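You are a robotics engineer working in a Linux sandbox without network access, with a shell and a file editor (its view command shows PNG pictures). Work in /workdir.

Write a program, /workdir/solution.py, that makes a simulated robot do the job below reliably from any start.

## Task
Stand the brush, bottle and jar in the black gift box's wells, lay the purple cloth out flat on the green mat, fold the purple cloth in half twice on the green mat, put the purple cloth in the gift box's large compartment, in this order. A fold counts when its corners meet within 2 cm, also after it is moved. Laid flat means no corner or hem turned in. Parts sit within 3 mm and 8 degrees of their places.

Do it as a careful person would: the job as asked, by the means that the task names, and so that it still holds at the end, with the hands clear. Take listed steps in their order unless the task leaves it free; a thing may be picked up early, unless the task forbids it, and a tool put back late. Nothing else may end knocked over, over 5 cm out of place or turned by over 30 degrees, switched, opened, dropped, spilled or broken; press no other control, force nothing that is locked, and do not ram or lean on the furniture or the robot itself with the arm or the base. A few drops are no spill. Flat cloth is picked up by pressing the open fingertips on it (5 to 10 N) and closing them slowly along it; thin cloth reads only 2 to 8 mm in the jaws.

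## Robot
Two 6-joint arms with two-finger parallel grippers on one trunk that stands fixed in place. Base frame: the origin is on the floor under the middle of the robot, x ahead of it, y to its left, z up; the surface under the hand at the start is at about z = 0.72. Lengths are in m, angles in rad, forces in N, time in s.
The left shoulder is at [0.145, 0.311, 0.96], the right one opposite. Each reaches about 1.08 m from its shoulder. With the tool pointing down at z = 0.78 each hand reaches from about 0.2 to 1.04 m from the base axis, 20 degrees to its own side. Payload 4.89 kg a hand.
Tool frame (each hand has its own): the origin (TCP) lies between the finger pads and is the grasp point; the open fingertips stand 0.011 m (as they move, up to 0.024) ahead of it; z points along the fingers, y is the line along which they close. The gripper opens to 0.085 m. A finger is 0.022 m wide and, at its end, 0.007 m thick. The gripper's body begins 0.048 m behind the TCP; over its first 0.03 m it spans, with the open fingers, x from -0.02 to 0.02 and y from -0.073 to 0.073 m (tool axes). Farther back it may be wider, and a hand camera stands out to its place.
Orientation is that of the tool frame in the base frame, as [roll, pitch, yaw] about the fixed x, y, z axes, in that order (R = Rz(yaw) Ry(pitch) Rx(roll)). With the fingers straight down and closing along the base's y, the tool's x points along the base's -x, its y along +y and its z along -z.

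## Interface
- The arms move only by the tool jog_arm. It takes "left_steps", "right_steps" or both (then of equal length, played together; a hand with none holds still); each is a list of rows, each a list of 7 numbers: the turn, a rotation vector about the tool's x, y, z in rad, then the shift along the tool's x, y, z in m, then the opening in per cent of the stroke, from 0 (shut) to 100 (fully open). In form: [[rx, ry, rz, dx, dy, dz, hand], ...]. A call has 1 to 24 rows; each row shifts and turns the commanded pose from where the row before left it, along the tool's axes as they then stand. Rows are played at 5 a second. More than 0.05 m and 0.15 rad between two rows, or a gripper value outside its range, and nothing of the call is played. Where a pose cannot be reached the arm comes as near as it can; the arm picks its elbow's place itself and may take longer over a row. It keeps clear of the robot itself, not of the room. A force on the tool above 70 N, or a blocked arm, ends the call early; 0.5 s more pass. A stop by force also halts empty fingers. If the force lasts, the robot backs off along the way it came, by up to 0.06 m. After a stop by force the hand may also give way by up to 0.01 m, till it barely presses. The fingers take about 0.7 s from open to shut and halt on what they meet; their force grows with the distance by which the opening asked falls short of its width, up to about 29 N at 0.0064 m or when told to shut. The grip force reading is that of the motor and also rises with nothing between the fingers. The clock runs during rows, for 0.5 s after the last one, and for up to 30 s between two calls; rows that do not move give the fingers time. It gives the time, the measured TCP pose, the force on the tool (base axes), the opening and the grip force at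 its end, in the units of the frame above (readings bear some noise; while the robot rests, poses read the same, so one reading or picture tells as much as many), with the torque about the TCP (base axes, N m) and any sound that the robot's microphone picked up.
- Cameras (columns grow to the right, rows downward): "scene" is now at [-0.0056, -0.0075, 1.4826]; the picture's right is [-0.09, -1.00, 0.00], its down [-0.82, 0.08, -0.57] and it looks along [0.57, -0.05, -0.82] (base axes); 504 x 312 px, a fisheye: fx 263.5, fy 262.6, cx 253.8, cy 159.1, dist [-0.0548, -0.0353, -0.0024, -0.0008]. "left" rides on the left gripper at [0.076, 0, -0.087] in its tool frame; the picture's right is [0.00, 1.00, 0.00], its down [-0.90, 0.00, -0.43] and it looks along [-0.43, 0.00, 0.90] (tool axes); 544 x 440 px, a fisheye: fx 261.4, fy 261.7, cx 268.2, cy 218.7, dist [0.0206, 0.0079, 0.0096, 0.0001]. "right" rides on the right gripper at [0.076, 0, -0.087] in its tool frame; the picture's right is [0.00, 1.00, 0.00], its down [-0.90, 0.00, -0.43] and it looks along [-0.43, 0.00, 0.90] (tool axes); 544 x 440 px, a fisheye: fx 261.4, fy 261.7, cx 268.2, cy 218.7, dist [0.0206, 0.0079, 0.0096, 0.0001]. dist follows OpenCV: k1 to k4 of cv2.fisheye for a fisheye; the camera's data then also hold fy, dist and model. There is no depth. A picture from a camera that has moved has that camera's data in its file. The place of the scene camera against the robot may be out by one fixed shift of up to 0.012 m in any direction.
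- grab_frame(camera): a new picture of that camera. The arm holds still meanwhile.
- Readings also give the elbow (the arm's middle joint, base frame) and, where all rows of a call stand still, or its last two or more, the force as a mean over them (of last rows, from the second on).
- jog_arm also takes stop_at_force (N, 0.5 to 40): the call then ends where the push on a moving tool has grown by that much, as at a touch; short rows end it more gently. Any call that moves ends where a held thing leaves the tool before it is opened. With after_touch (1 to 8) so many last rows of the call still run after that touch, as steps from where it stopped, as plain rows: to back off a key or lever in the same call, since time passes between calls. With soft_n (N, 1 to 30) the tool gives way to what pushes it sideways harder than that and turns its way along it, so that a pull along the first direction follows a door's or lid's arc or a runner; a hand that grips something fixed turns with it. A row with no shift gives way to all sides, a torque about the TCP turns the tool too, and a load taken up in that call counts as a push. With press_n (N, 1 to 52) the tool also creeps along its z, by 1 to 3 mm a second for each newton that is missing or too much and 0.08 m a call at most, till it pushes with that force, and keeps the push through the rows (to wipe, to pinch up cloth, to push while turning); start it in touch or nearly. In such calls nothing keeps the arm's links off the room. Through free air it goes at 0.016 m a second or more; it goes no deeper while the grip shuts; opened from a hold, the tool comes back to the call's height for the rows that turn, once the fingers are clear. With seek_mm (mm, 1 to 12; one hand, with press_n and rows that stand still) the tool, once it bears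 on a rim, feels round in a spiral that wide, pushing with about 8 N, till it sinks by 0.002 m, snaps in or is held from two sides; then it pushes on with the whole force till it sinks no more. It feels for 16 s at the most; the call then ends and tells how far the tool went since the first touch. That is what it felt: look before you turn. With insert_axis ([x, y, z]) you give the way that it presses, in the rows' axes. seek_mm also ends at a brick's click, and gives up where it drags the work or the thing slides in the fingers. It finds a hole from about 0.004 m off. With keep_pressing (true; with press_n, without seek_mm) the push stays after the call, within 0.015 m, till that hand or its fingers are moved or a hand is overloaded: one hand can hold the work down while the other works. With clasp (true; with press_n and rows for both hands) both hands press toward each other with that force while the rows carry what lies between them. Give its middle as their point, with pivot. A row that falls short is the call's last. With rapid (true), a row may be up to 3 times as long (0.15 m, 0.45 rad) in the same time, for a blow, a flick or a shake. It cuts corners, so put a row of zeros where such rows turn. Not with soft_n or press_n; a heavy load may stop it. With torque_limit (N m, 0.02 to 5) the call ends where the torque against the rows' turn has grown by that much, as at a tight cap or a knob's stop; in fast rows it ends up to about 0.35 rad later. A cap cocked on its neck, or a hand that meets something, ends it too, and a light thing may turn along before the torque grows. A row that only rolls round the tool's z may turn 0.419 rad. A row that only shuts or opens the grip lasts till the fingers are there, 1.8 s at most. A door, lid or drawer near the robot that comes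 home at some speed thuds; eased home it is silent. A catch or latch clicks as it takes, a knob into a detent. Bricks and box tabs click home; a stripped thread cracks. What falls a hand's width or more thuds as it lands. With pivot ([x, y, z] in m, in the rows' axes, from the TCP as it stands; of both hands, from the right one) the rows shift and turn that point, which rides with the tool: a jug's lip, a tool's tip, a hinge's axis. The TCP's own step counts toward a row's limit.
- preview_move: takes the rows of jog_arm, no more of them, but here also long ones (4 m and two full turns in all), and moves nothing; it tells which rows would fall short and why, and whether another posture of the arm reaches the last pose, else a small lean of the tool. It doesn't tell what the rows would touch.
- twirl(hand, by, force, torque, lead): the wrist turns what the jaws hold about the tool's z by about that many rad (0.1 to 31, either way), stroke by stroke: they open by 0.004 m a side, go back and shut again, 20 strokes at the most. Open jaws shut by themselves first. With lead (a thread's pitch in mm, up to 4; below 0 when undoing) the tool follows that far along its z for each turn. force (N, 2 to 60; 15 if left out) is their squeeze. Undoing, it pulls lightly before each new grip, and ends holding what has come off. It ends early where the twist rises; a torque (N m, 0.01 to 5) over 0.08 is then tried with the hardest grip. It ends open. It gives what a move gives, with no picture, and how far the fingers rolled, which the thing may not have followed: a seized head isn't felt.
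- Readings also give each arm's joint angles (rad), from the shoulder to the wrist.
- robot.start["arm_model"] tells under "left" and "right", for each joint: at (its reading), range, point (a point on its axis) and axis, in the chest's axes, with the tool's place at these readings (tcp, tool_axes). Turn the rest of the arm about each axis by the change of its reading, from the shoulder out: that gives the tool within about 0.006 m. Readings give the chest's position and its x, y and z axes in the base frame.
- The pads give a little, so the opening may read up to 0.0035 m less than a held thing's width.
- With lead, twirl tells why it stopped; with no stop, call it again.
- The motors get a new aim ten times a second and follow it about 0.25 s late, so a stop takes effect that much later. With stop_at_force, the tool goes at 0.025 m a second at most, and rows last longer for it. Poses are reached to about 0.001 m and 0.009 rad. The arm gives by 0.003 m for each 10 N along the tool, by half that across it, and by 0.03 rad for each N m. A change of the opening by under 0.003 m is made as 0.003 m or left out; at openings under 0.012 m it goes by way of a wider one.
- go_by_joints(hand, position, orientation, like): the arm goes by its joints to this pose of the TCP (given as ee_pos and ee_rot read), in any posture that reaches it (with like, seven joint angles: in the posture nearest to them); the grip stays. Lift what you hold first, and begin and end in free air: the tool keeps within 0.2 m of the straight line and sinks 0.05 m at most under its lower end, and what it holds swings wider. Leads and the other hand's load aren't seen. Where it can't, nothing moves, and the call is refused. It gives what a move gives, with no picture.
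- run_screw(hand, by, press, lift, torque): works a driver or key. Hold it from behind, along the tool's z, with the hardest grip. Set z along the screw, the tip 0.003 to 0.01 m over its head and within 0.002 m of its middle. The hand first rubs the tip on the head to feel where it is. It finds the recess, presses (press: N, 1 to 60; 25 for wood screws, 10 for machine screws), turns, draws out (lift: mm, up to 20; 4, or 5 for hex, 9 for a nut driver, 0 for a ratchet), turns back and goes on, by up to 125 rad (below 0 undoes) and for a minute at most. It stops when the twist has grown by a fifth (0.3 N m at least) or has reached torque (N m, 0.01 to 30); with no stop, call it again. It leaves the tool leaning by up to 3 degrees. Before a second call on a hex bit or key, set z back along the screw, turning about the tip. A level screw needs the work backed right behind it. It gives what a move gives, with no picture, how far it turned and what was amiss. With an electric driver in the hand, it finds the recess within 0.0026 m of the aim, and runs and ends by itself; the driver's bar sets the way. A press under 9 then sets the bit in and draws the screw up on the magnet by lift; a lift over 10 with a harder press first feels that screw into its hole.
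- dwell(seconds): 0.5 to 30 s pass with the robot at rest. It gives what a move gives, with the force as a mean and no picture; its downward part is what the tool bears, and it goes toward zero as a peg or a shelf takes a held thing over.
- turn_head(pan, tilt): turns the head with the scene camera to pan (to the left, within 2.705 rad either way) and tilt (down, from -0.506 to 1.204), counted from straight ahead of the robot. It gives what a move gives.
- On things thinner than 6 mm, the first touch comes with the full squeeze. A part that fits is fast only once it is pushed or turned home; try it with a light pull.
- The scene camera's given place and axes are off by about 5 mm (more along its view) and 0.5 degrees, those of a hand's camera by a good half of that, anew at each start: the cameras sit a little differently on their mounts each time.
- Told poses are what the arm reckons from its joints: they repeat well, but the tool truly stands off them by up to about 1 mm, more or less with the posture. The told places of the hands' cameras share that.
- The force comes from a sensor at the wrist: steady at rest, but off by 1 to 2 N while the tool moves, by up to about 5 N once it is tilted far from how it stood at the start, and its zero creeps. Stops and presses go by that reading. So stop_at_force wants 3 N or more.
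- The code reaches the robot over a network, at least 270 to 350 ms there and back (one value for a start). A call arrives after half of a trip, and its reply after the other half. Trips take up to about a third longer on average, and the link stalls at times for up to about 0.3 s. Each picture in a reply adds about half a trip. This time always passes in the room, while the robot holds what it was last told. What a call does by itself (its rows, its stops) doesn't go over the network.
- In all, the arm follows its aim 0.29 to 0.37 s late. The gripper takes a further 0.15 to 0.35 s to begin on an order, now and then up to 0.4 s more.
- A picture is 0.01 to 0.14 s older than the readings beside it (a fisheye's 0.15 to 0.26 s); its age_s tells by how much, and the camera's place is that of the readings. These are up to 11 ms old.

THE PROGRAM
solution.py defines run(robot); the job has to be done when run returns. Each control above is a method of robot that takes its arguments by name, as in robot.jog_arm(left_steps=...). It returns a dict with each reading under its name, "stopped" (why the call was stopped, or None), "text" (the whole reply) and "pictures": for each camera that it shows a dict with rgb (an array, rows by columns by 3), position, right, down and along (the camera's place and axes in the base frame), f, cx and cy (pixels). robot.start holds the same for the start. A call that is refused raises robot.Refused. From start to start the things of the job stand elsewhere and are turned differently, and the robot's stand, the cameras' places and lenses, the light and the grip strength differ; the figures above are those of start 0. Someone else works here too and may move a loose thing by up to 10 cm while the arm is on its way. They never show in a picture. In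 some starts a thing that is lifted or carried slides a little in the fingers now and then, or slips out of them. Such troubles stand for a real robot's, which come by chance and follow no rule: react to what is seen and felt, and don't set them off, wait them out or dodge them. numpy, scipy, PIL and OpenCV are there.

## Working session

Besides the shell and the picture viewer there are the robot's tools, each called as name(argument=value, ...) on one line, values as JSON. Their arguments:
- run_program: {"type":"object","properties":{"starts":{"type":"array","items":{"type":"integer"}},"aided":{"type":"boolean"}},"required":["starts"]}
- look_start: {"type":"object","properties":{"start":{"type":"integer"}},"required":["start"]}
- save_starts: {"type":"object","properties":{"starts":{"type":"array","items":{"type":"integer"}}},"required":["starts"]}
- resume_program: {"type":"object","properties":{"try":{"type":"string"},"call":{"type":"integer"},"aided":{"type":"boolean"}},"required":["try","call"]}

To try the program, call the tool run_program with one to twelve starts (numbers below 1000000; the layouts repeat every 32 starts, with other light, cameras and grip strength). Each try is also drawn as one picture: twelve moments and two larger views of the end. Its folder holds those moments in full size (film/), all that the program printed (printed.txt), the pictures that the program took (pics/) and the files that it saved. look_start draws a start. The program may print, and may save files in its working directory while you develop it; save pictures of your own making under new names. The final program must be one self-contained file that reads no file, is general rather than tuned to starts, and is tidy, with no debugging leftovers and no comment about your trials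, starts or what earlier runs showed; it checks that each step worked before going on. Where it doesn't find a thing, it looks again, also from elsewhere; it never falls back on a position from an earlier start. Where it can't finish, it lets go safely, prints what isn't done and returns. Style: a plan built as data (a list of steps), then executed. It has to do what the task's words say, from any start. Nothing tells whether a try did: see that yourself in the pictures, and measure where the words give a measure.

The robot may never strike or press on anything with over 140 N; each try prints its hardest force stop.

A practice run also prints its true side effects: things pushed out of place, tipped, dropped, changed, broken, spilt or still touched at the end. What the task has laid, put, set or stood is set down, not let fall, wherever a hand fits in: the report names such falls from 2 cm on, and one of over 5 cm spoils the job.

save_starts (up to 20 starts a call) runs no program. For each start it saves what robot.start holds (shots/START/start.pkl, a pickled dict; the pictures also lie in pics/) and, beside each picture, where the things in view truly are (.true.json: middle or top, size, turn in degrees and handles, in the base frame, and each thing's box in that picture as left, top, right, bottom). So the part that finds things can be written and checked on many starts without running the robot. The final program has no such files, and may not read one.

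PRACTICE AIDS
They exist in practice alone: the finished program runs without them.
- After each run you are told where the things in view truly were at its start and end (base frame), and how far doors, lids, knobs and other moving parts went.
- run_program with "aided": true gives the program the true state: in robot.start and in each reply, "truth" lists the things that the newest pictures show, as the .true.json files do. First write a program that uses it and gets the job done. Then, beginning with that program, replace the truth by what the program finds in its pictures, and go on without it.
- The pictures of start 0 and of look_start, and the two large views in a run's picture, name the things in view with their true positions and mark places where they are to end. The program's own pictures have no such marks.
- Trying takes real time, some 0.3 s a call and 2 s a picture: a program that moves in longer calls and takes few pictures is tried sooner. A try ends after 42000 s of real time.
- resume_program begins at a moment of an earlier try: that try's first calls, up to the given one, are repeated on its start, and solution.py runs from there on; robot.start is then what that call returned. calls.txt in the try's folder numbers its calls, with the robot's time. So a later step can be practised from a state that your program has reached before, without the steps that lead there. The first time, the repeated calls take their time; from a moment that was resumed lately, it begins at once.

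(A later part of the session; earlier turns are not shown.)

```bash
cd /workdir; wc -l dev/*.py; cat dev/mk.sh; ls runs | sed 's/_start.*//' | sort | uniq -c
```

```text
    12 dev/aid.py
   201 dev/arms.py
   141 dev/base.py
   308 dev/cloth.py
   198 dev/core.py
    76 dev/dbg.py
    30 dev/e1.py
    23 dev/e2.py
    51 dev/e3.py
   123 dev/e4.py
   118 dev/e5.py
   275 dev/e6.py
    37 dev/e7.py
    16 dev/e8.py
    23 dev/e9.py
    19 dev/grid.py
    16 dev/mont.py
    33 dev/off.py
   257 dev/old_core.py
    78 dev/old_sheet.py
   207 dev/parts.py
   154 dev/pinch.py
   173 dev/room.py
    92 dev/sheet.py
   249 dev/things.py
  2910 total
#!/bin/sh
cd /workdir && cat dev/core.py dev/dbg.py dev/things.py dev/sheet.py dev/arms.py dev/room.py dev/parts.py dev/pinch.py dev/cloth.py dev/$1.py > solution.py && python -m pyflakes solution.py 2>/dev/null | head; python -c "import ast;ast.parse(open('/workdir/solution.py').read())"
      1 003
      1 004
      1 005
      6 006
      8 007
      1 008
     12 009
     12 010
      8 011
     12 012
```

```bash
cd /workdir; cat dev/core.py dev/arms.py dev/dbg.py
```

```text
import copy
import itertools
from collections import namedtuple

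import cv2
import numpy as np
from scipy import ndimage, optimize
from scipy.spatial.transform import Rotation

HANDS = ("left", "right")
OTHER = {"left": "right", "right": "left"}
TABLE = 0.72
UP = np.array([0.0, 0.0, 1.0])


class Trouble(Exception):
    """A step did not work out and has to be taken up again."""


# ---------------------------------------------------------------- geometry

def unit(v):
    v = np.asarray(v, float)
    return v / (np.linalg.norm(v) + 1e-12)


def length(v):
    return float(np.linalg.norm(v))


def wrap(angle, period=2 * np.pi):
    return (angle + period / 2) % period - period / 2


def heading(angle):
    return np.array([np.cos(angle), np.sin(angle)])


def bearing(v):
    return float(np.arctan2(v[1], v[0]))


def leftward(v):
    return np.array([-v[1], v[0]])


def turned(vector):
    return Rotation.from_rotvec(vector).as_matrix()


def at_height(xy, z):
    xy = np.asarray(xy, float)
    return np.concatenate([xy, np.full(xy.shape[:-1] + (1,), z)], -1)


class Frame:
    """A place with three axes."""

    def __init__(self, place, axes):
        self.place, self.axes = np.asarray(place, float), np.asarray(axes, float)

    def __call__(self, points):
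        return np.asarray(points, float) @ self.axes.T + self.place

    def __mul__(self, other):
        return Frame(self(other.place), self.axes @ other.axes)

    def inverse(self):
        return Frame(-self.place @ self.axes, self.axes.T)

    def nudged(self, change):
        """Shifted by the first three numbers and turned by the last three, in the base's axes."""
        return Frame(self.place + change[:3], turned(change[3:]) @ self.axes)

    def tilt(self):
        return float(np.arccos(np.clip(self.axes[2, 2], -1, 1)))


def pose(xy, z, yaw=0.0, lean=(0.0, 0.0)):
    """A hand's pose: its place, the way its camera faces, and the way its fingers lean off plumb."""
    return np.array([xy[0], xy[1], z, yaw, lean[0], lean[1]], float)


def shifted(q, xy=(0.0, 0.0), z=0.0, yaw=0.0):
    return q + pose(xy, z, yaw)


def frame_of(q):
    return Frame(q[:3], turned([q[5], -q[4], 0.0]) @ turned(UP * q[3]) @ np.diag([-1.0, 1.0, -1.0]))


def pose_of(frame):
    along = frame.axes[:, 2]
    lean = unit(along[:2]) * np.arccos(np.clip(-along[2], -1, 1))
    plumb = turned([-lean[1], lean[0], 0.0]) @ frame.axes
    return pose(frame.place, frame.place[2], bearing(-plumb[:2, 0]), lean)


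def refine(misfit, start, steps, rounds, scale=np.inf):
    """Gauss-Newton on misfit(x), which counts less and less beyond `scale`."""
    x = np.array(start, float)
    for _ in range(rounds):
        now = misfit(x)
        slopes = np.stack([misfit(x + step) - now for step in np.diag(steps)], 1)
        weights = 1 / np.sqrt(1 + (now / scale) ** 2)
        change = np.linalg.lstsq(slopes * weights[:, None], -now * weights, rcond=1e-4)[0]
        x += change / max(1.0, np.abs(change).max() / 12) * steps
        if np.abs(change).max() < 0.1:
            break
    return x


# ---------------------------------------------------------------- cameras

class View:
    """One fisheye picture with its camera's place."""

    ANGLES = np.linspace(0.0, 1.35, 1400)

    def __init__(self, picture, opening=None):
        self.rgb = np.ascontiguousarray(picture["rgb"])
        self.place = np.array(picture["position"], float)
        self.axes = np.array([picture["right"], picture["down"], picture["along"]], float).T
        self.focal = np.array([picture["f"], picture.get("fy", picture["f"])], float)
        self.middle = np.array([picture["cx"], picture["cy"]], float)
        self.dist = np.array(picture.get("dist", np.zeros(4)), float)
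        self.opening = opening

    def remounted(self, error):
        """The same view from a camera that sits off by `error` (shift and turn in its own axes)."""
        view = copy.copy(self)
        view.place, view.axes = self.place + self.axes @ error[:3], self.axes @ turned(error[3:])
        return view

    def _bend(self, t):
        k, s = self.dist, t * t
        return t * (1 + s * (k[0] + s * (k[1] + s * (k[2] + s * k[3]))))

    def project(self, points):
        q = (np.asarray(points, float) - self.place) @ self.axes
        r = np.hypot(q[..., 0], q[..., 1]) + 1e-12
        t = np.minimum(np.arctan2(r, q[..., 2]), self.ANGLES[-1])
        return q[..., :2] * (self._bend(t) / r)[..., None] * self.focal + self.middle

    def cast(self, points, z):
        """Where the points appear on the level z."""
        rays = np.asarray(points, float) - self.place
        return (self.place + rays * ((z - self.place[2]) / np.minimum(rays[..., 2:], -1e-3)))[..., :2]

    def sample(self, image, points):
        px = self.project(points).astype(np.float32)
        return cv2.remap(image, px[..., 0], px[..., 1], cv2.INTER_LINEAR)

    def tints(self):
        """The logarithms of red over green, of blue over green, and of the brightness."""
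        red, green, blue = np.log(cv2.GaussianBlur(self.rgb.astype(np.float32), (0, 0), 0.7) + 6).transpose(2, 0, 1)
        return red - green, blue - green, (red + green + blue) / 3

    def shows(self, points):
        """Which of the points lie in the picture, and not behind the camera's own gripper."""
        rows, columns = self.rgb.shape[:2]
        px = self.project(points)
        across, down = np.moveaxis((px - self.middle) / self.focal, -1, 0)
        seen = (px > 1).all(-1) & (px < (columns - 2, rows - 2)).all(-1) & (np.hypot(across, down) < 1.03)
        if self.opening is not None:
            across, gap = np.abs(across), self.opening / 0.27
            seen &= (down < 0.05 + 0.7 * self.opening) | (across < gap - 0.02) & (down < 0.52) \
                | (across > gap + 0.14 + 1.2 * np.maximum(down - 0.1, 0)) & (down < 0.3)
        return seen


class Chart:
    """A square grid on a level; its columns run along x, its rows along y."""

    def __init__(self, centre, half, cell, z=TABLE):
        self.cell, self.z = cell, z
        self.size = int(round(2 * half / cell))
        self.origin = np.asarray(centre[:2], float) - half
        self.points = at_height(self.place(np.stack(np.meshgrid(*[np.arange(self.size)] * 2), -1)), z)

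    def place(self, cells):
        return self.origin + np.asarray(cells, float) * self.cell

    def cells(self, xy):
        return (np.asarray(xy, float) - self.origin) / self.cell

    def patches(self, mask):
        """The outlines of the mask's patches with their areas, largest first."""
        outlines = cv2.findContours(mask.astype(np.uint8), cv2.RETR_EXTERNAL, cv2.CHAIN_APPROX_NONE)[0]
        found = [(self.place(outline[:, 0]), cv2.contourArea(outline) * self.cell ** 2) for outline in outlines]
        return sorted(found, key=lambda patch: -patch[1])


def rectangle_round(points):
    """The corners of the least rectangle round the points, anticlockwise."""
    corners = cv2.boxPoints(cv2.minAreaRect((points * 1000).astype(np.float32))).astype(float) / 1000
    return corners if leftward(corners[1] - corners[0]) @ (corners[2] - corners[1]) > 0 else corners[::-1]


# ---------------------------------------------------------------- the arms

STROKE = 0.085


def fingertip(opening):
    """How far the fingertips stand ahead of the TCP."""
    return 0.024 - 0.013 * (max(opening - 0.01, 0) / 0.075) ** 2


def gripper_blocks(opening):
    """The gripper with its camera as blocks (low and high corner) in the tool's frame, for y >= 0."""
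    tip, gap = fingertip(opening), opening / 2
    return np.array([[(-0.011, gap, tip - 0.038), (0.011, gap + 0.0075, tip)],
                     [(-0.014, gap, tip - 0.045), (0.014, gap + 0.016, tip - 0.026)],
                     [(-0.02, gap, -0.048), (0.02, gap + 0.031, tip - 0.045)],
                     [(-0.02, 0, -0.078), (0.02, max(gap + 0.031, 0.06), -0.048)],
                     [(-0.042, 0, -0.3), (0.042, 0.046, -0.078)],
                     [(0.04, 0, -0.13), (0.1, 0.025, -0.078)]])


def clearance(q, opening, points):
    """How far a gripper at q keeps from the points, and (but for its fingertips) from the table."""
    blocks, tool = gripper_blocks(opening), frame_of(q)
    middles, halves = blocks.mean(1), (blocks[:, 1] - blocks[:, 0]) / 2
    upward = tool.axes[2] * (1, np.sign(-tool.axes[2, 1]), 1)
    above = (q[2] + middles @ upward - halves @ np.abs(upward))[1:].min() - TABLE
    local = tool.inverse()(points)
    local[:, 1] = np.abs(local[:, 1])
    outside = np.abs(local[:, None] - middles) - halves
    apart = np.linalg.norm(np.maximum(outside, 0), axis=2) + np.minimum(outside.max(2), 0)
    return min(above - 0.01, apart.min(initial=1.0))


class Slip(Trouble):
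    """What a hand held has left it."""


class Arms:
    """Both arms, moved through poses in the base frame."""

    UPPER_ARM, FOREARM = 0.425, 0.3922
    REACH = 0.800            # shoulder to first wrist joint, a little short of a straight elbow
    WRIST_SIDE, WRIST_OUT, WRIST_BACK = 0.1333, 0.0997, 0.242
    ROLL = 2.9

    def __init__(self, robot):
        self.robot = robot
        self.readings = dict(robot.start)
        self.grip = {hand: STROKE for hand in HANDS}
        self.mount = {camera: np.zeros(6) for camera in HANDS + ("scene",)}
        chest = np.array(robot.start["chest position"])
        self.shoulder = {hand: chest + robot.start["arm_model"][hand]["point"][0] for hand in HANDS}

    def call(self, control, **arguments):
        try:
            reply = getattr(self.robot, control)(**arguments)
        except self.robot.Refused as refusal:
            raise Trouble(f"{control} was refused: {refusal}") from None
        self.readings.update(reply)
        DBG.note(reply)  # dbg
        return reply

    def look(self, camera):
        picture = self.call("grab_frame", camera=camera)["pictures"][camera]
        view = View(picture, self.opening(camera) if camera in HANDS else None).remounted(self.mount[camera])
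        DBG.saw(self, camera, view)  # dbg
        return view

    def place(self, hand):
        return np.array(self.readings[hand + "_ee_pos"], float)

    def frame(self, hand):
        return Frame(self.place(hand), Rotation.from_euler("xyz", self.readings[hand + "_ee_rot"]).as_matrix())

    def opening(self, hand):
        return self.readings[hand + "_opening"]

    def squeeze(self, hand):
        return self.readings[hand + "_grasp_force"]

    def pose(self, hand):
        q = pose_of(self.frame(hand))
        roll = self.readings[hand + "_joint angles"][6] * (1 if hand == "left" else -1)
        about = self.posture(hand, q)[0] + roll
        q[3] = about + wrap(q[3] - about)
        return q

    def posture(self, hand, q):
        """The way the arm points with the hand at q, and how far out and up its forearm ends."""
        along = frame_of(q).axes[:, 2]
        wrist = q[:3] - self.WRIST_BACK * along - self.shoulder[hand]
        side = self.WRIST_SIDE * (1 if hand == "left" else -1)
        azimuth = bearing(wrist) + np.arcsin(np.clip(side / length(wrist[:2]), -1, 1))
        joint = wrist - self.WRIST_OUT * unit(np.cross(along, at_height(leftward(heading(azimuth)), 0)))
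        return azimuth, np.array([joint[:2] @ heading(azimuth), joint[2]])

    def stretch(self, hand, q):
        """By how much q is too far for the arm."""
        return length(self.posture(hand, q)[1]) - self.REACH

    def forearm(self, hand, q):
        """Points along the forearm and the wrist with the hand at q."""
        azimuth, end = self.posture(hand, q)
        span = length(end)
        rise = np.arccos(np.clip((self.UPPER_ARM ** 2 + span ** 2 - self.FOREARM ** 2) / (2 * self.UPPER_ARM * span), -1, 1))
        in_plane = np.linspace(self.UPPER_ARM * heading(bearing(end) + rise), end, 5)
        points = self.shoulder[hand] + in_plane @ np.array([at_height(heading(azimuth), 0), UP])
        return np.vstack([points, frame_of(q)(-UP * self.WRIST_BACK)])

    def azimuth(self, hand, xy):
        return self.posture(hand, pose(xy, TABLE))[0]

    def unwound(self, hand, q, period=2 * np.pi):
        """Of the poses that do the same as q, the one that turns the wrist least."""
        ahead = self.posture(hand, q)[0]
        return shifted(q, yaw=ahead + wrap(q[3] - ahead, period) - q[3])

    def twist(self, hand, q):
        return abs(q[3] - self.posture(hand, q)[0])

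    def leaned(self, hand, q, way=None, most=1.2):
        """q, leaning further (outward, or along `way`) just enough to be reached; None if that fails."""
        way = unit(q[:2] - self.shoulder[hand][:2]) if way is None else way

        def excess(lean):
            return self.stretch(hand, q + pose((0, 0), 0, 0, way * lean))
        if excess(0.0) <= 0:
            return q
        if excess(most) > 0:
            return None
        return q + pose((0, 0), 0, 0, way * optimize.brentq(excess, 0.0, most, xtol=1e-3))

    def within_reach(self, hand, q):
        """The nearest pose to q that the arm reaches: leaning outward, and drawn in if that is too little."""
        inward = unit(self.shoulder[hand][:2] - q[:2])
        most = max(1.2 - length(q[4:]), 0.01)
        for step in range(150):
            reached = self.leaned(hand, shifted(q, inward * 0.004 * step), most=most)
            if reached is not None:
                ahead = self.posture(hand, reached)[0]
                return shifted(reached, yaw=np.clip(q[3], ahead - self.ROLL, ahead + self.ROLL) - q[3])
        return q

    def play(self, paths, **options):
        """Play one (pose, opening) a row for each hand named; returns why it stopped, or None."""
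        rows = {hand: [] for hand in paths}
        for hand, path in paths.items():
            before = self.frame(hand)
            for q, opening in path:
                step = before.inverse() * frame_of(q)
                rows[hand].append([*Rotation.from_matrix(step.axes).as_rotvec(), *step.place, 100 * opening / STROKE])
                before = frame_of(q)
        count = len(next(iter(rows.values())))
        for first in range(0, count, 24):
            reply = self.call("jog_arm", **{hand + "_steps": rows[hand][first:first + 24] for hand in rows}, **options)
            for hand in rows:
                self.grip[hand] = paths[hand][min(first + 24, count) - 1][1]
            if reply.get("stopped"):
                "as much as was asked" in reply["stopped"] or DBG.log("stopped", reply["stopped"][:130])  # dbg
                return reply["stopped"]
        return None

    def move(self, routes, grips=None, step=0.045, rest=0, **options):
        """Take each hand named through its list of poses, in step with the other; returns why it stopped."""
        grips = {**self.grip, **(grips or {})}
        paths = {hand: [self.pose(hand)] for hand in routes}
        for leg in range(max(len(route) for route in routes.values())):
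            ends = {hand: (paths[hand][-1], route[min(leg, len(route) - 1)]) for hand, route in routes.items()}
            count = 1
            while True:
                legs = {hand: [self.within_reach(hand, a + (b - a) * i / count) for i in range(1, count + 1)]
                        for hand, (a, b) in ends.items()}
                jumps = np.concatenate([np.diff([ends[hand][0]] + legs[hand], axis=0) for hand in legs])
                over = max(np.linalg.norm(jumps[:, :3], axis=1).max() / step,
                           np.linalg.norm(jumps[:, 3:], axis=1).max() / 0.135)
                if over <= 1 or count > 200:
                    break
                count = max(count + 1, int(count * over))
            for hand in routes:
                paths[hand] += legs[hand]
        paths = {hand: path[1:] + [path[-1]] * rest for hand, path in paths.items()}
        stopped = self.play({hand: [(q, grips[hand]) for q in path] for hand, path in paths.items()}, **options)
        if stopped and "left the tool" in stopped:
            raise Slip("it slipped from the fingers")
        shortfall = max(length(self.place(hand) - paths[hand][-1][:3]) for hand in paths)
        if shortfall > 0.006 and not stopped: DBG.log("SHORT", {h: (np.round(self.pose(h), 3), np.round(paths[h][-1], 3)) for h in paths}, self.readings["text"][:200])  # dbg
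        if shortfall > 0.02 and "stop_at_force" not in options:
            raise Trouble("an arm was held up on its way")
        return stopped

    def go(self, hand, *route, grip=None, **options):
        return self.move({hand: route}, None if grip is None else {hand: grip}, **options)

    def set_grips(self, grips, rows=2):
        return self.play({hand: [(self.pose(hand), grip)] * rows for hand, grip in grips.items()})

    def raised(self, hand, z):
        """The hand's pose, lifted to z if it is lower."""
        return shifted(self.pose(hand), z=max(0.0, z - self.place(hand)[2]))

import time, os, pickle, traceback
class _Dbg:
    def __init__(self):
        self.f = open('log.txt', 'w'); self.n = 0; self.arms = None; self.truth = {}; self.t0 = time.time(); self.views = 0
        os.makedirs('d', exist_ok=True)
    def now(self):
        return self.arms.readings['t'] if self.arms else 0
    def log(self, *a):
        with np.printoptions(precision=4, suppress=True, linewidth=200):
            print('%6.1f' % self.now(), *a, file=self.f, flush=True)
    def note(self, r):
        for t in r.get('truth') or []:
            self.truth[t['name']] = t
    def saw(self, arms, cam, view):
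        self.arms = arms; self.note(arms.readings); self.views += 1
        view.id = self.views; view.cam = cam; self.last = view
        pickle.dump(dict(view={k: v for k, v in view.__dict__.items()}, truth=dict(self.truth), readings={k: v for k, v in arms.readings.items() if k not in ('pictures', 'truth', 'text', 'arm_model')}), open('d/v%03d.pkl' % self.views, 'wb'))
    def corners(self):
        t = self.truth.get('purple cloth')
        return None if t is None else np.array(t['own_corners'])
    def cloth(self, tag):
        t = self.truth.get('purple cloth')
        if t:
            c = np.array(t['own_corners'])
            self.log(tag, 'TRUE open', t['lies_open'], 'top', t['top_z'], 'sides', np.linalg.norm(c - np.roll(c, -1, 0), axis=1).round(3), t['own_corners'], {k: v for k, v in t.items() if k not in ('name','centre','corners','own_corners','lies_open','top_z','box')})
    def pic(self, tag, view, centre, half=0.27, marks=(), outline=None, z=0.722, size=360):
        ch = Chart(centre, half, 2 * half / size, z)
        im = view.sample(view.rgb, ch.points).copy()
        P = lambda p: tuple(int(round(x)) for x in ch.cells(p[:2]))
        if outline is not None:
            for p in outline[::3]: cv2.circle(im, P(p), 0, (255, 255, 255), -1)
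        c = self.corners()
        if c is not None:
            for p in c: cv2.circle(im, P(p), 4, (255, 255, 0), 1)
        for p in marks: cv2.drawMarker(im, P(p), (255, 0, 0), cv2.MARKER_CROSS, 9, 1)
        im = np.ascontiguousarray(im.transpose(1, 0, 2)[::-1, ::-1])
        self.save(tag, im)
    def save(self, tag, im):
        self.n += 1
        cv2.imwrite('d/%03d_%s.png' % (self.n, tag), im[..., ::-1])
    NAMES = {'brush': 'velvet brush', 'bottle': 'cleaner bottle', 'jar': 'stylus gel jar'}
    def box(self, box, share):
        t = self.truth.get('black gift box')
        self.log('box', round(share, 2), t and ((box.place - t['centre'] + UP * 0.015) * 1000).round(1), t and round(np.degrees(wrap(bearing(box.axes[:, 0]) - np.radians(t['yaw']))), 1), 'tilt', round(np.degrees(box.tilt()), 1))
    def part(self, tag, part, frame, overlap):
        t = self.truth.get(self.NAMES[part.name])
        self.log(tag, part.name, round(overlap, 2), frame and t and ((frame(UP * part.height / 2) - t['centre']) * 1000).round(1), frame and round(np.degrees(frame.tilt())), t and t['tilt'])
    def inhand(self, tag, fitter, part, hand, held):
        v = fitter.arms.look(hand); t = self.truth.get(self.NAMES[part.name]); tool = fitter.arms.frame(hand)
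        want = tool * held.inverse(); f, o = part_closely(part, [v], want, (3, 1.5, 0.8)); m = UP * part.height / 2
        self.log('  inhand', tag, 'v', v.id, 'true', t and ((t['centre'] - want(m)) @ tool.axes * 1000).round(1), t and t['tilt'], 'seen', ((f(m) - want(m)) @ tool.axes * 1000).round(1), round(o, 2), 'open', fitter.arms.opening(hand))
        self.save(tag + part.name, v.rgb[100:380, 130:410])
    def seat(self, part):
        t, b = self.truth.get(self.NAMES[part.name]), self.truth.get('black gift box')
        if t and b:
            self.log('  TRUE seat', part.name, ((np.array(t['centre']) - b['centre'] + UP * (0.015 - part.height / 2)) @ turned(UP * np.radians(b['yaw'])) * 1000).round(1), 'tilt', t['tilt'], 'box', b['centre'], b['yaw'])
    def state(self, tag, room, outline=None, half=0.22, marks=()):
        """true corners in the table's frame (out, to_box, height), mm"""
        t = self.truth.get('purple cloth')
        if t:
            c = np.array(t['own_corners']); r = np.c_[(c[:, :2] - room.mat) @ room.out, (c[:, :2] - room.mat) @ room.to_box, c[:, 2] - TABLE]
            self.log(tag, 'v', self.views, 'open', t['lies_open'], 'top', round((t['top_z'] - TABLE) * 1000), 'sides', (np.linalg.norm(c - np.roll(c, -1, 0), axis=1) * 1000).round().astype(int), (r * 1000).round().astype(int).tolist())
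        if outline is not None:
            self.log('     seen', round(outline.share, 2), (outline.sides * 1000).round().astype(int), 'gaps', (outline.gaps * 1000).round().astype(int))
            self.pic(tag, self.last, outline.centre, half, marks, None)
    def held(self, tag, arms, hands, way, pic=False):
        """true corners against the fingertips (along way, leftward, up), mm"""
        v = arms.look(hands[0]); arms.look('scene'); c = self.corners()
        for h in hands:
            d = c - arms.frame(h)(UP * 0.024); near = np.argsort(np.linalg.norm(d, axis=1))[:1 if len(hands) == 2 else 4]
            self.log('    ', tag, h, 'opening', arms.opening(h), (np.c_[d[near, :2] @ way, d[near, :2] @ leftward(way), d[near, 2]] * 1000).round().astype(int).tolist())
        if pic: self.save(tag, v.rgb[60:400, 100:440])
DBG = _Dbg()
START = int(os.getcwd().split('start')[-1]) if 'start' in os.getcwd() else 0
```

```bash
cd /workdir; cat dev/sheet.py dev/pinch.py
```

```text
# ---------------------------------------------------------------- seeing the cloth

SIDE = 0.287                 # the cloth's edge

Tip = namedtuple("Tip", "place angle inward")


def purpleness(view):
    red, blue, _ = view.tints()
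    return np.minimum(red + blue - 0.36, 2 * np.minimum(red + 0.03, blue - 0.15))


class Outline:
    """The cloth's outline from above, anticlockwise in even steps."""

    STEP = 0.002

    def __init__(self, points, cut_off):
        closed = np.vstack([points, points[:1]])
        run = np.append(0, np.cumsum(np.linalg.norm(np.diff(closed, axis=0), axis=1)))
        self.points = np.stack([np.interp(np.arange(0, run[-1], self.STEP), run, column) for column in closed.T], 1)
        shape = (self.points * 1000).astype(np.float32)
        if cv2.contourArea(shape, oriented=True) < 0:
            self.points = self.points[::-1]
        moments = cv2.moments(shape)
        self.share = moments["m00"] * 1e-6 / SIDE ** 2
        self.centre = np.array([moments["m10"], moments["m01"]]) / moments["m00"] / 1000
        self.cut_off = cut_off
        self.corners = self._fitted_corners()
        self.sides = np.linalg.norm(np.roll(self.corners, -1, 0) - self.corners, axis=1)
        self.gaps = np.array([length(self.nearest(corner) - corner) for corner in self.corners])

    def _fitted_corners(self):
        """Where straight lines through the middle parts of the four sides meet."""
        rough, lines = rectangle_round(self.points), []
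        for start, end in zip(rough, np.roll(rough, -1, 0)):
            way, span = unit(end - start), length(end - start)
            along, inward = (self.points - start) @ way, (self.points - start) @ leftward(way)
            on_side = (np.abs(along / span - 0.5) < 0.36) & (inward < 0.03)
            if on_side.sum() < 12:
                return rough
            slope, offset = np.polyfit(along[on_side], inward[on_side], 1)
            normal = leftward(way) - np.clip(slope, -0.3, 0.3) * way
            lines.append((normal, normal @ start + offset))
        return np.array([np.linalg.solve([a[0], b[0]], [a[1], b[1]]) for a, b in zip(lines[-1:] + lines, lines)])

    def nearest(self, xy):
        return self.points[np.linalg.norm(self.points - xy, axis=1).argmin()]

    def depth(self, points):
        """How far inside the outline each point lies."""
        shape = (self.points * 1000).astype(np.float32)
        return np.array([cv2.pointPolygonTest(shape, tuple(point * 1000), True) for point in points]) / 1000

    def tips(self, bluntest=2.4, span=0.024):
        """The places where the outline comes to a point."""
        steps = int(span / self.STEP)
        ahead, behind = (np.arctan2(*(np.roll(self.points, shift, 0) - self.points).T[::-1]) for shift in (-steps, steps))
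        angles = (behind - ahead) % (2 * np.pi)
        sharpest = ndimage.minimum_filter1d(angles, 3 * steps // 2, mode="wrap")
        return [Tip(self.points[i], angles[i], heading(ahead[i] + angles[i] / 2))
                for i in np.flatnonzero((angles == sharpest) & (angles < max(bluntest, angles.min() + 0.01)))]

    def hems(self):
        """Pairs of tips that may be the two ends of one hem, each with how much speaks against that."""
        found = []
        for first, second in itertools.permutations(self.tips(2.5), 2):
            way, span = unit(second.place - first.place), length(second.place - first.place)
            if not 0.78 * SIDE < span < 1.08 * SIDE or leftward(way) @ (self.centre - first.place) < 0:
                continue
            bulge = np.abs(self.depth(np.linspace(first.place, second.place, 12))).max()
            inward = [unit(leftward(way) + way), unit(leftward(way) - way)]
            skew = sum(abs(wrap(bearing(tip.inward) - bearing(ideal))) + 0.5 * abs(tip.angle - 1.65)
                       for tip, ideal in zip((first, second), inward))
            ends = [Tip(tip.place, tip.angle, unit(tip.inward + ideal)) for tip, ideal in zip((first, second), inward)]
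            found.append((skew + 25 * bulge + 15 * max(0.0, 0.96 * SIDE - span), ends))
        return found


def cloth_outline(views, near, half=0.4, cell=0.0015, z=TABLE + 0.002):
    """The outline that all the views agree on, or None where they show no cloth."""
    chart = Chart(near, half, cell, z)
    score = np.min([np.where(view.shows(chart.points), view.sample(purpleness(view), chart.points), np.inf) for view in views], 0)
    unseen = np.isinf(score)
    mask = ndimage.binary_opening(ndimage.binary_closing((score > 0) & ~unseen, iterations=2))
    for points, area in chart.patches(mask)[:1]:
        if area > 0.003:
            columns, rows = chart.cells(points).round().astype(int).T
            cut_off = ndimage.binary_dilation(unseen, iterations=3, border_value=1)[rows, columns].any()
            return Outline(ndimage.gaussian_filter1d(points, 1.0, axis=0, mode="wrap"), bool(cut_off))
    return None

# ---------------------------------------------------------------- hands on the cloth

def hands_apart(first, second):
    """How far apart two hands keep, with their cameras and wrists."""
    points = np.array([(0, 0, 0), (0, 0.04, -0.06), (0, -0.04, -0.06), (0.08, 0, -0.1), (0, 0, -0.15), (0, 0, -0.25)])
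    return np.linalg.norm(frame_of(first)(points)[:, None] - frame_of(second)(points), axis=2).min()


class Pincher:
    """Looks at the cloth, pinches it up, carries it and lets it go."""

    def __init__(self, room):
        self.room, self.arms = room, room.arms
        self.seen_at = None

    def watch(self, hand, xy, height=0.33, turns=(0.0,), z=TABLE + 0.002):
        """The cloth's outline as one hand's camera shows it from above xy, or None."""
        room, arms, views = self.room, self.arms, []
        for turn in turns:
            yaw = arms.azimuth(hand, xy) + turn
            over = pose(xy + heading(yaw) * (0.066 - 0.12 * height), TABLE + height, yaw)
            room.bring({hand: over}, STROKE, staying=[each for each in HANDS if self.holds(each)])
            views.append(arms.look(hand))
        return cloth_outline(views, xy, z=z)

    def find(self, near=None, **how):
        """The whole outline of the cloth, which lies free; looked for ever further afield."""
        room, xy = self.room, self.seen_at if near is None else near
        elsewhere = [room.spot(room.middle + out, along) for along in (-0.3, 0.05, 0.4) for out in (0.1, -0.12)]
        if xy is None:
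            outline = cloth_outline(room.head_views(), room.mat, 0.8, 0.004)
            xy = elsewhere.pop(0) if outline is None else outline.centre
        for _ in range(10):
            outline = self.watch(room.handiest(xy), xy, **how)
            if outline is not None and not outline.cut_off:
                self.seen_at = outline.centre
                return outline
            if outline is not None:
                xy, how["height"] = outline.centre, min(how.get("height", 0.33) + 0.05, 0.45)
            elif elsewhere:
                xy, how["height"] = elsewhere.pop(0), 0.38
        raise Trouble("the purple cloth is not in sight")

    def holds(self, hand):
        return self.arms.grip[hand] == 0 and self.arms.opening(hand) > 0.001 and self.arms.squeeze(hand) > 3

    def tips_at(self, xy, height, yaw, lean, opening):
        """The pose with the fingertips over xy, the lowest of them `height` above the table."""
        axes = frame_of(pose(xy, 0, yaw, lean)).axes
        rise = np.abs(axes[2, :2]) @ (0.011, opening / 2 + 0.007)
        place = at_height(xy, TABLE + height + rise) - axes[:, 2] * fingertip(opening)
        return pose(place, place[2], yaw, lean)

    def lean_for(self, hand, xy, height, opening=0.0):
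        """How the hand must lean outward to have its fingertips there."""
        way = unit(xy - self.arms.shoulder[hand][:2])
        return next((way * lean for lean in np.arange(0, 1.2, 0.02)
                     if self.arms.stretch(hand, self.tips_at(xy, height, 0.0, way * lean, opening)) <= 0), way * 1.2)

    def reaching(self, hand, xy, height, yaw, opening=0.0):
        """The same, leaning as the arm needs it, and higher where the gripper would meet something."""
        obstacles = self.room.obstacles()
        for extra in np.arange(0, 0.1, 0.004):
            q = self.tips_at(xy, height + extra, yaw, self.lean_for(hand, xy, height + extra, opening), opening)
            if clearance(q, opening, obstacles) > -0.003:
                break
        return q

    def pinch_poses(self, hand, xy, closing, opening, height):
        """The ways to set both fingertips down round xy, closing about along `closing`, each with its cost."""
        arms, obstacles = self.arms, self.room.obstacles()
        for swing, side in itertools.product((0.0, -0.2, 0.2, -0.4, 0.4, -0.7, 0.7), (-1, 1)):
            yaw = arms.unwound(hand, pose(xy, TABLE, bearing(closing) + swing + side * np.pi / 2))[3]
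            way = heading(yaw) * np.sign(heading(yaw) @ (xy - arms.shoulder[hand][:2]))
            for lean in np.arange(0, 0.8, 0.04):
                q = self.tips_at(xy, height, yaw, way * lean, opening)
                if arms.stretch(hand, shifted(q, z=0.015)) <= 0:
                    free = clearance(q, opening, obstacles)
                    if free > 0 and arms.twist(hand, q) < arms.ROLL - 0.1:
                        yield 2 * abs(swing) + lean + 0.15 * arms.twist(hand, q) + 50 * max(0.01 - free, 0), q
                    break

    def best_pinch(self, spots, opening, height=0.0):
        """The best poses for the hands named, each at its (place, closing way), or None."""
        options = [list(self.pinch_poses(hand, *spots[hand], opening, height)) for hand in spots]
        others = [self.arms.pose(hand) for hand in HANDS if hand not in spots and self.holds(hand)]
        best = (np.inf, None)
        for choice in itertools.product(*options):
            poses = [q for _, q in choice]
            apart = hands_apart(*poses, *others) if len(poses + others) == 2 else 1.0
            cost = sum(cost for cost, _ in choice) + 12 * max(0.17 - apart, 0)
            if apart > 0.1 and cost < best[0]:
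                best = (cost, dict(zip(spots, poses)))
        return best[1]

    def still_there(self, hand, outline, xy):
        """Whether the hand's camera shows the cloth round xy where the outline has it."""
        view, chart = self.arms.look(hand), Chart(xy, 0.07, 0.005, TABLE + 0.003)
        depth = outline.depth(chart.points[..., :2].reshape(-1, 2)).reshape(chart.size, -1)
        telling = view.shows(chart.points) & (np.abs(depth) > 0.007)
        wrong = ((view.sample(purpleness(view), chart.points) > 0) != (depth > 0))[telling]
        DBG.log("     still there", wrong.sum(), telling.sum())  # dbg
        return wrong.sum() <= 0.05 * telling.sum() + 3

    def touch_down(self, hand, force=4):
        arms = self.arms
        arms.go(hand, shifted(arms.pose(hand), z=-0.03), step=0.008, stop_at_force=force)
        return arms.pose(hand)

    def pinch(self, spots, opening=0.038, press=7, outline=None, roll=0.0):
        """Press the open fingertips on the cloth, close them along it and lift a little; True if all hands hold."""
        arms, poses = self.arms, self.best_pinch(spots, opening)
        if poses is None:
            DBG.log("     no pinch pose")  # dbg
            return False
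        poses = {h: q + pose((0, 0), 0, 0, spots[h][1] * roll) for h, q in poses.items()}
        self.room.bring({hand: shifted(q, z=0.07) for hand, q in poses.items()}, STROKE if outline else opening,
                        staying=[hand for hand in HANDS if self.holds(hand)])
        if outline and not all(self.still_there(hand, outline, spots[hand][0]) for hand in poses):
            raise Trouble("the purple cloth has been moved")
        arms.move({hand: [shifted(q, z=0.03), shifted(q, z=0.015)] for hand, q in poses.items()}, dict.fromkeys(poses, opening), rest=1)
        for hand in poses:
            q = self.touch_down(hand)
            closing = [(shifted(q, z=0.0003 * row), gap) for row, gap in enumerate(np.linspace(opening, 0, 7))]
            arms.play({hand: closing + closing[-1:]}, press_n=press)
            DBG.log("     pinch", hand, q[2:].round(3), arms.opening(hand))  # dbg
        try:
            arms.move({hand: [shifted(arms.pose(hand), z=0.015)] for hand in poses}, step=0.008, rest=1)
        except Slip:
            return False
        DBG.log("     holds", [arms.opening(hand) for hand in poses])  # dbg
        return all(self.holds(hand) for hand in poses)

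    def carry(self, legs, **options):
        """Take the hands through legs of {hand: pose}, and see that they still hold the cloth."""
        self.arms.move({hand: [leg[hand] for leg in legs] for hand in legs[0]}, **options)
        if not all(self.holds(hand) for hand in legs[0]):
            raise Slip("the purple cloth slipped from the fingers")

    def shake(self, hands):
        arms, swing = self.arms, 0.09 * self.room.out
        arms.play({hand: [(arms.within_reach(hand, shifted(arms.pose(hand), -swing * k)), 0.0) for k in (1, 0, 1, 0, 0)]
                   for hand in hands}, rapid=True)

    def let_go(self, hands, opening=0.04):
        arms = self.arms
        arms.set_grips(dict.fromkeys(hands, opening))
        arms.move({hand: [shifted(arms.pose(hand), z=0.05)] for hand in hands})

    def unpinch(self, hand, outward, opening=0.045, press=4):
        """Open the fingers while they press, which draws the pinched ridge flat again."""
        q = self.touch_down(hand, 3)
        self.arms.play({hand: [(shifted(q, outward * gap / 2), gap) for gap in np.linspace(0.012, opening, 6)]}, press_n=press)
```

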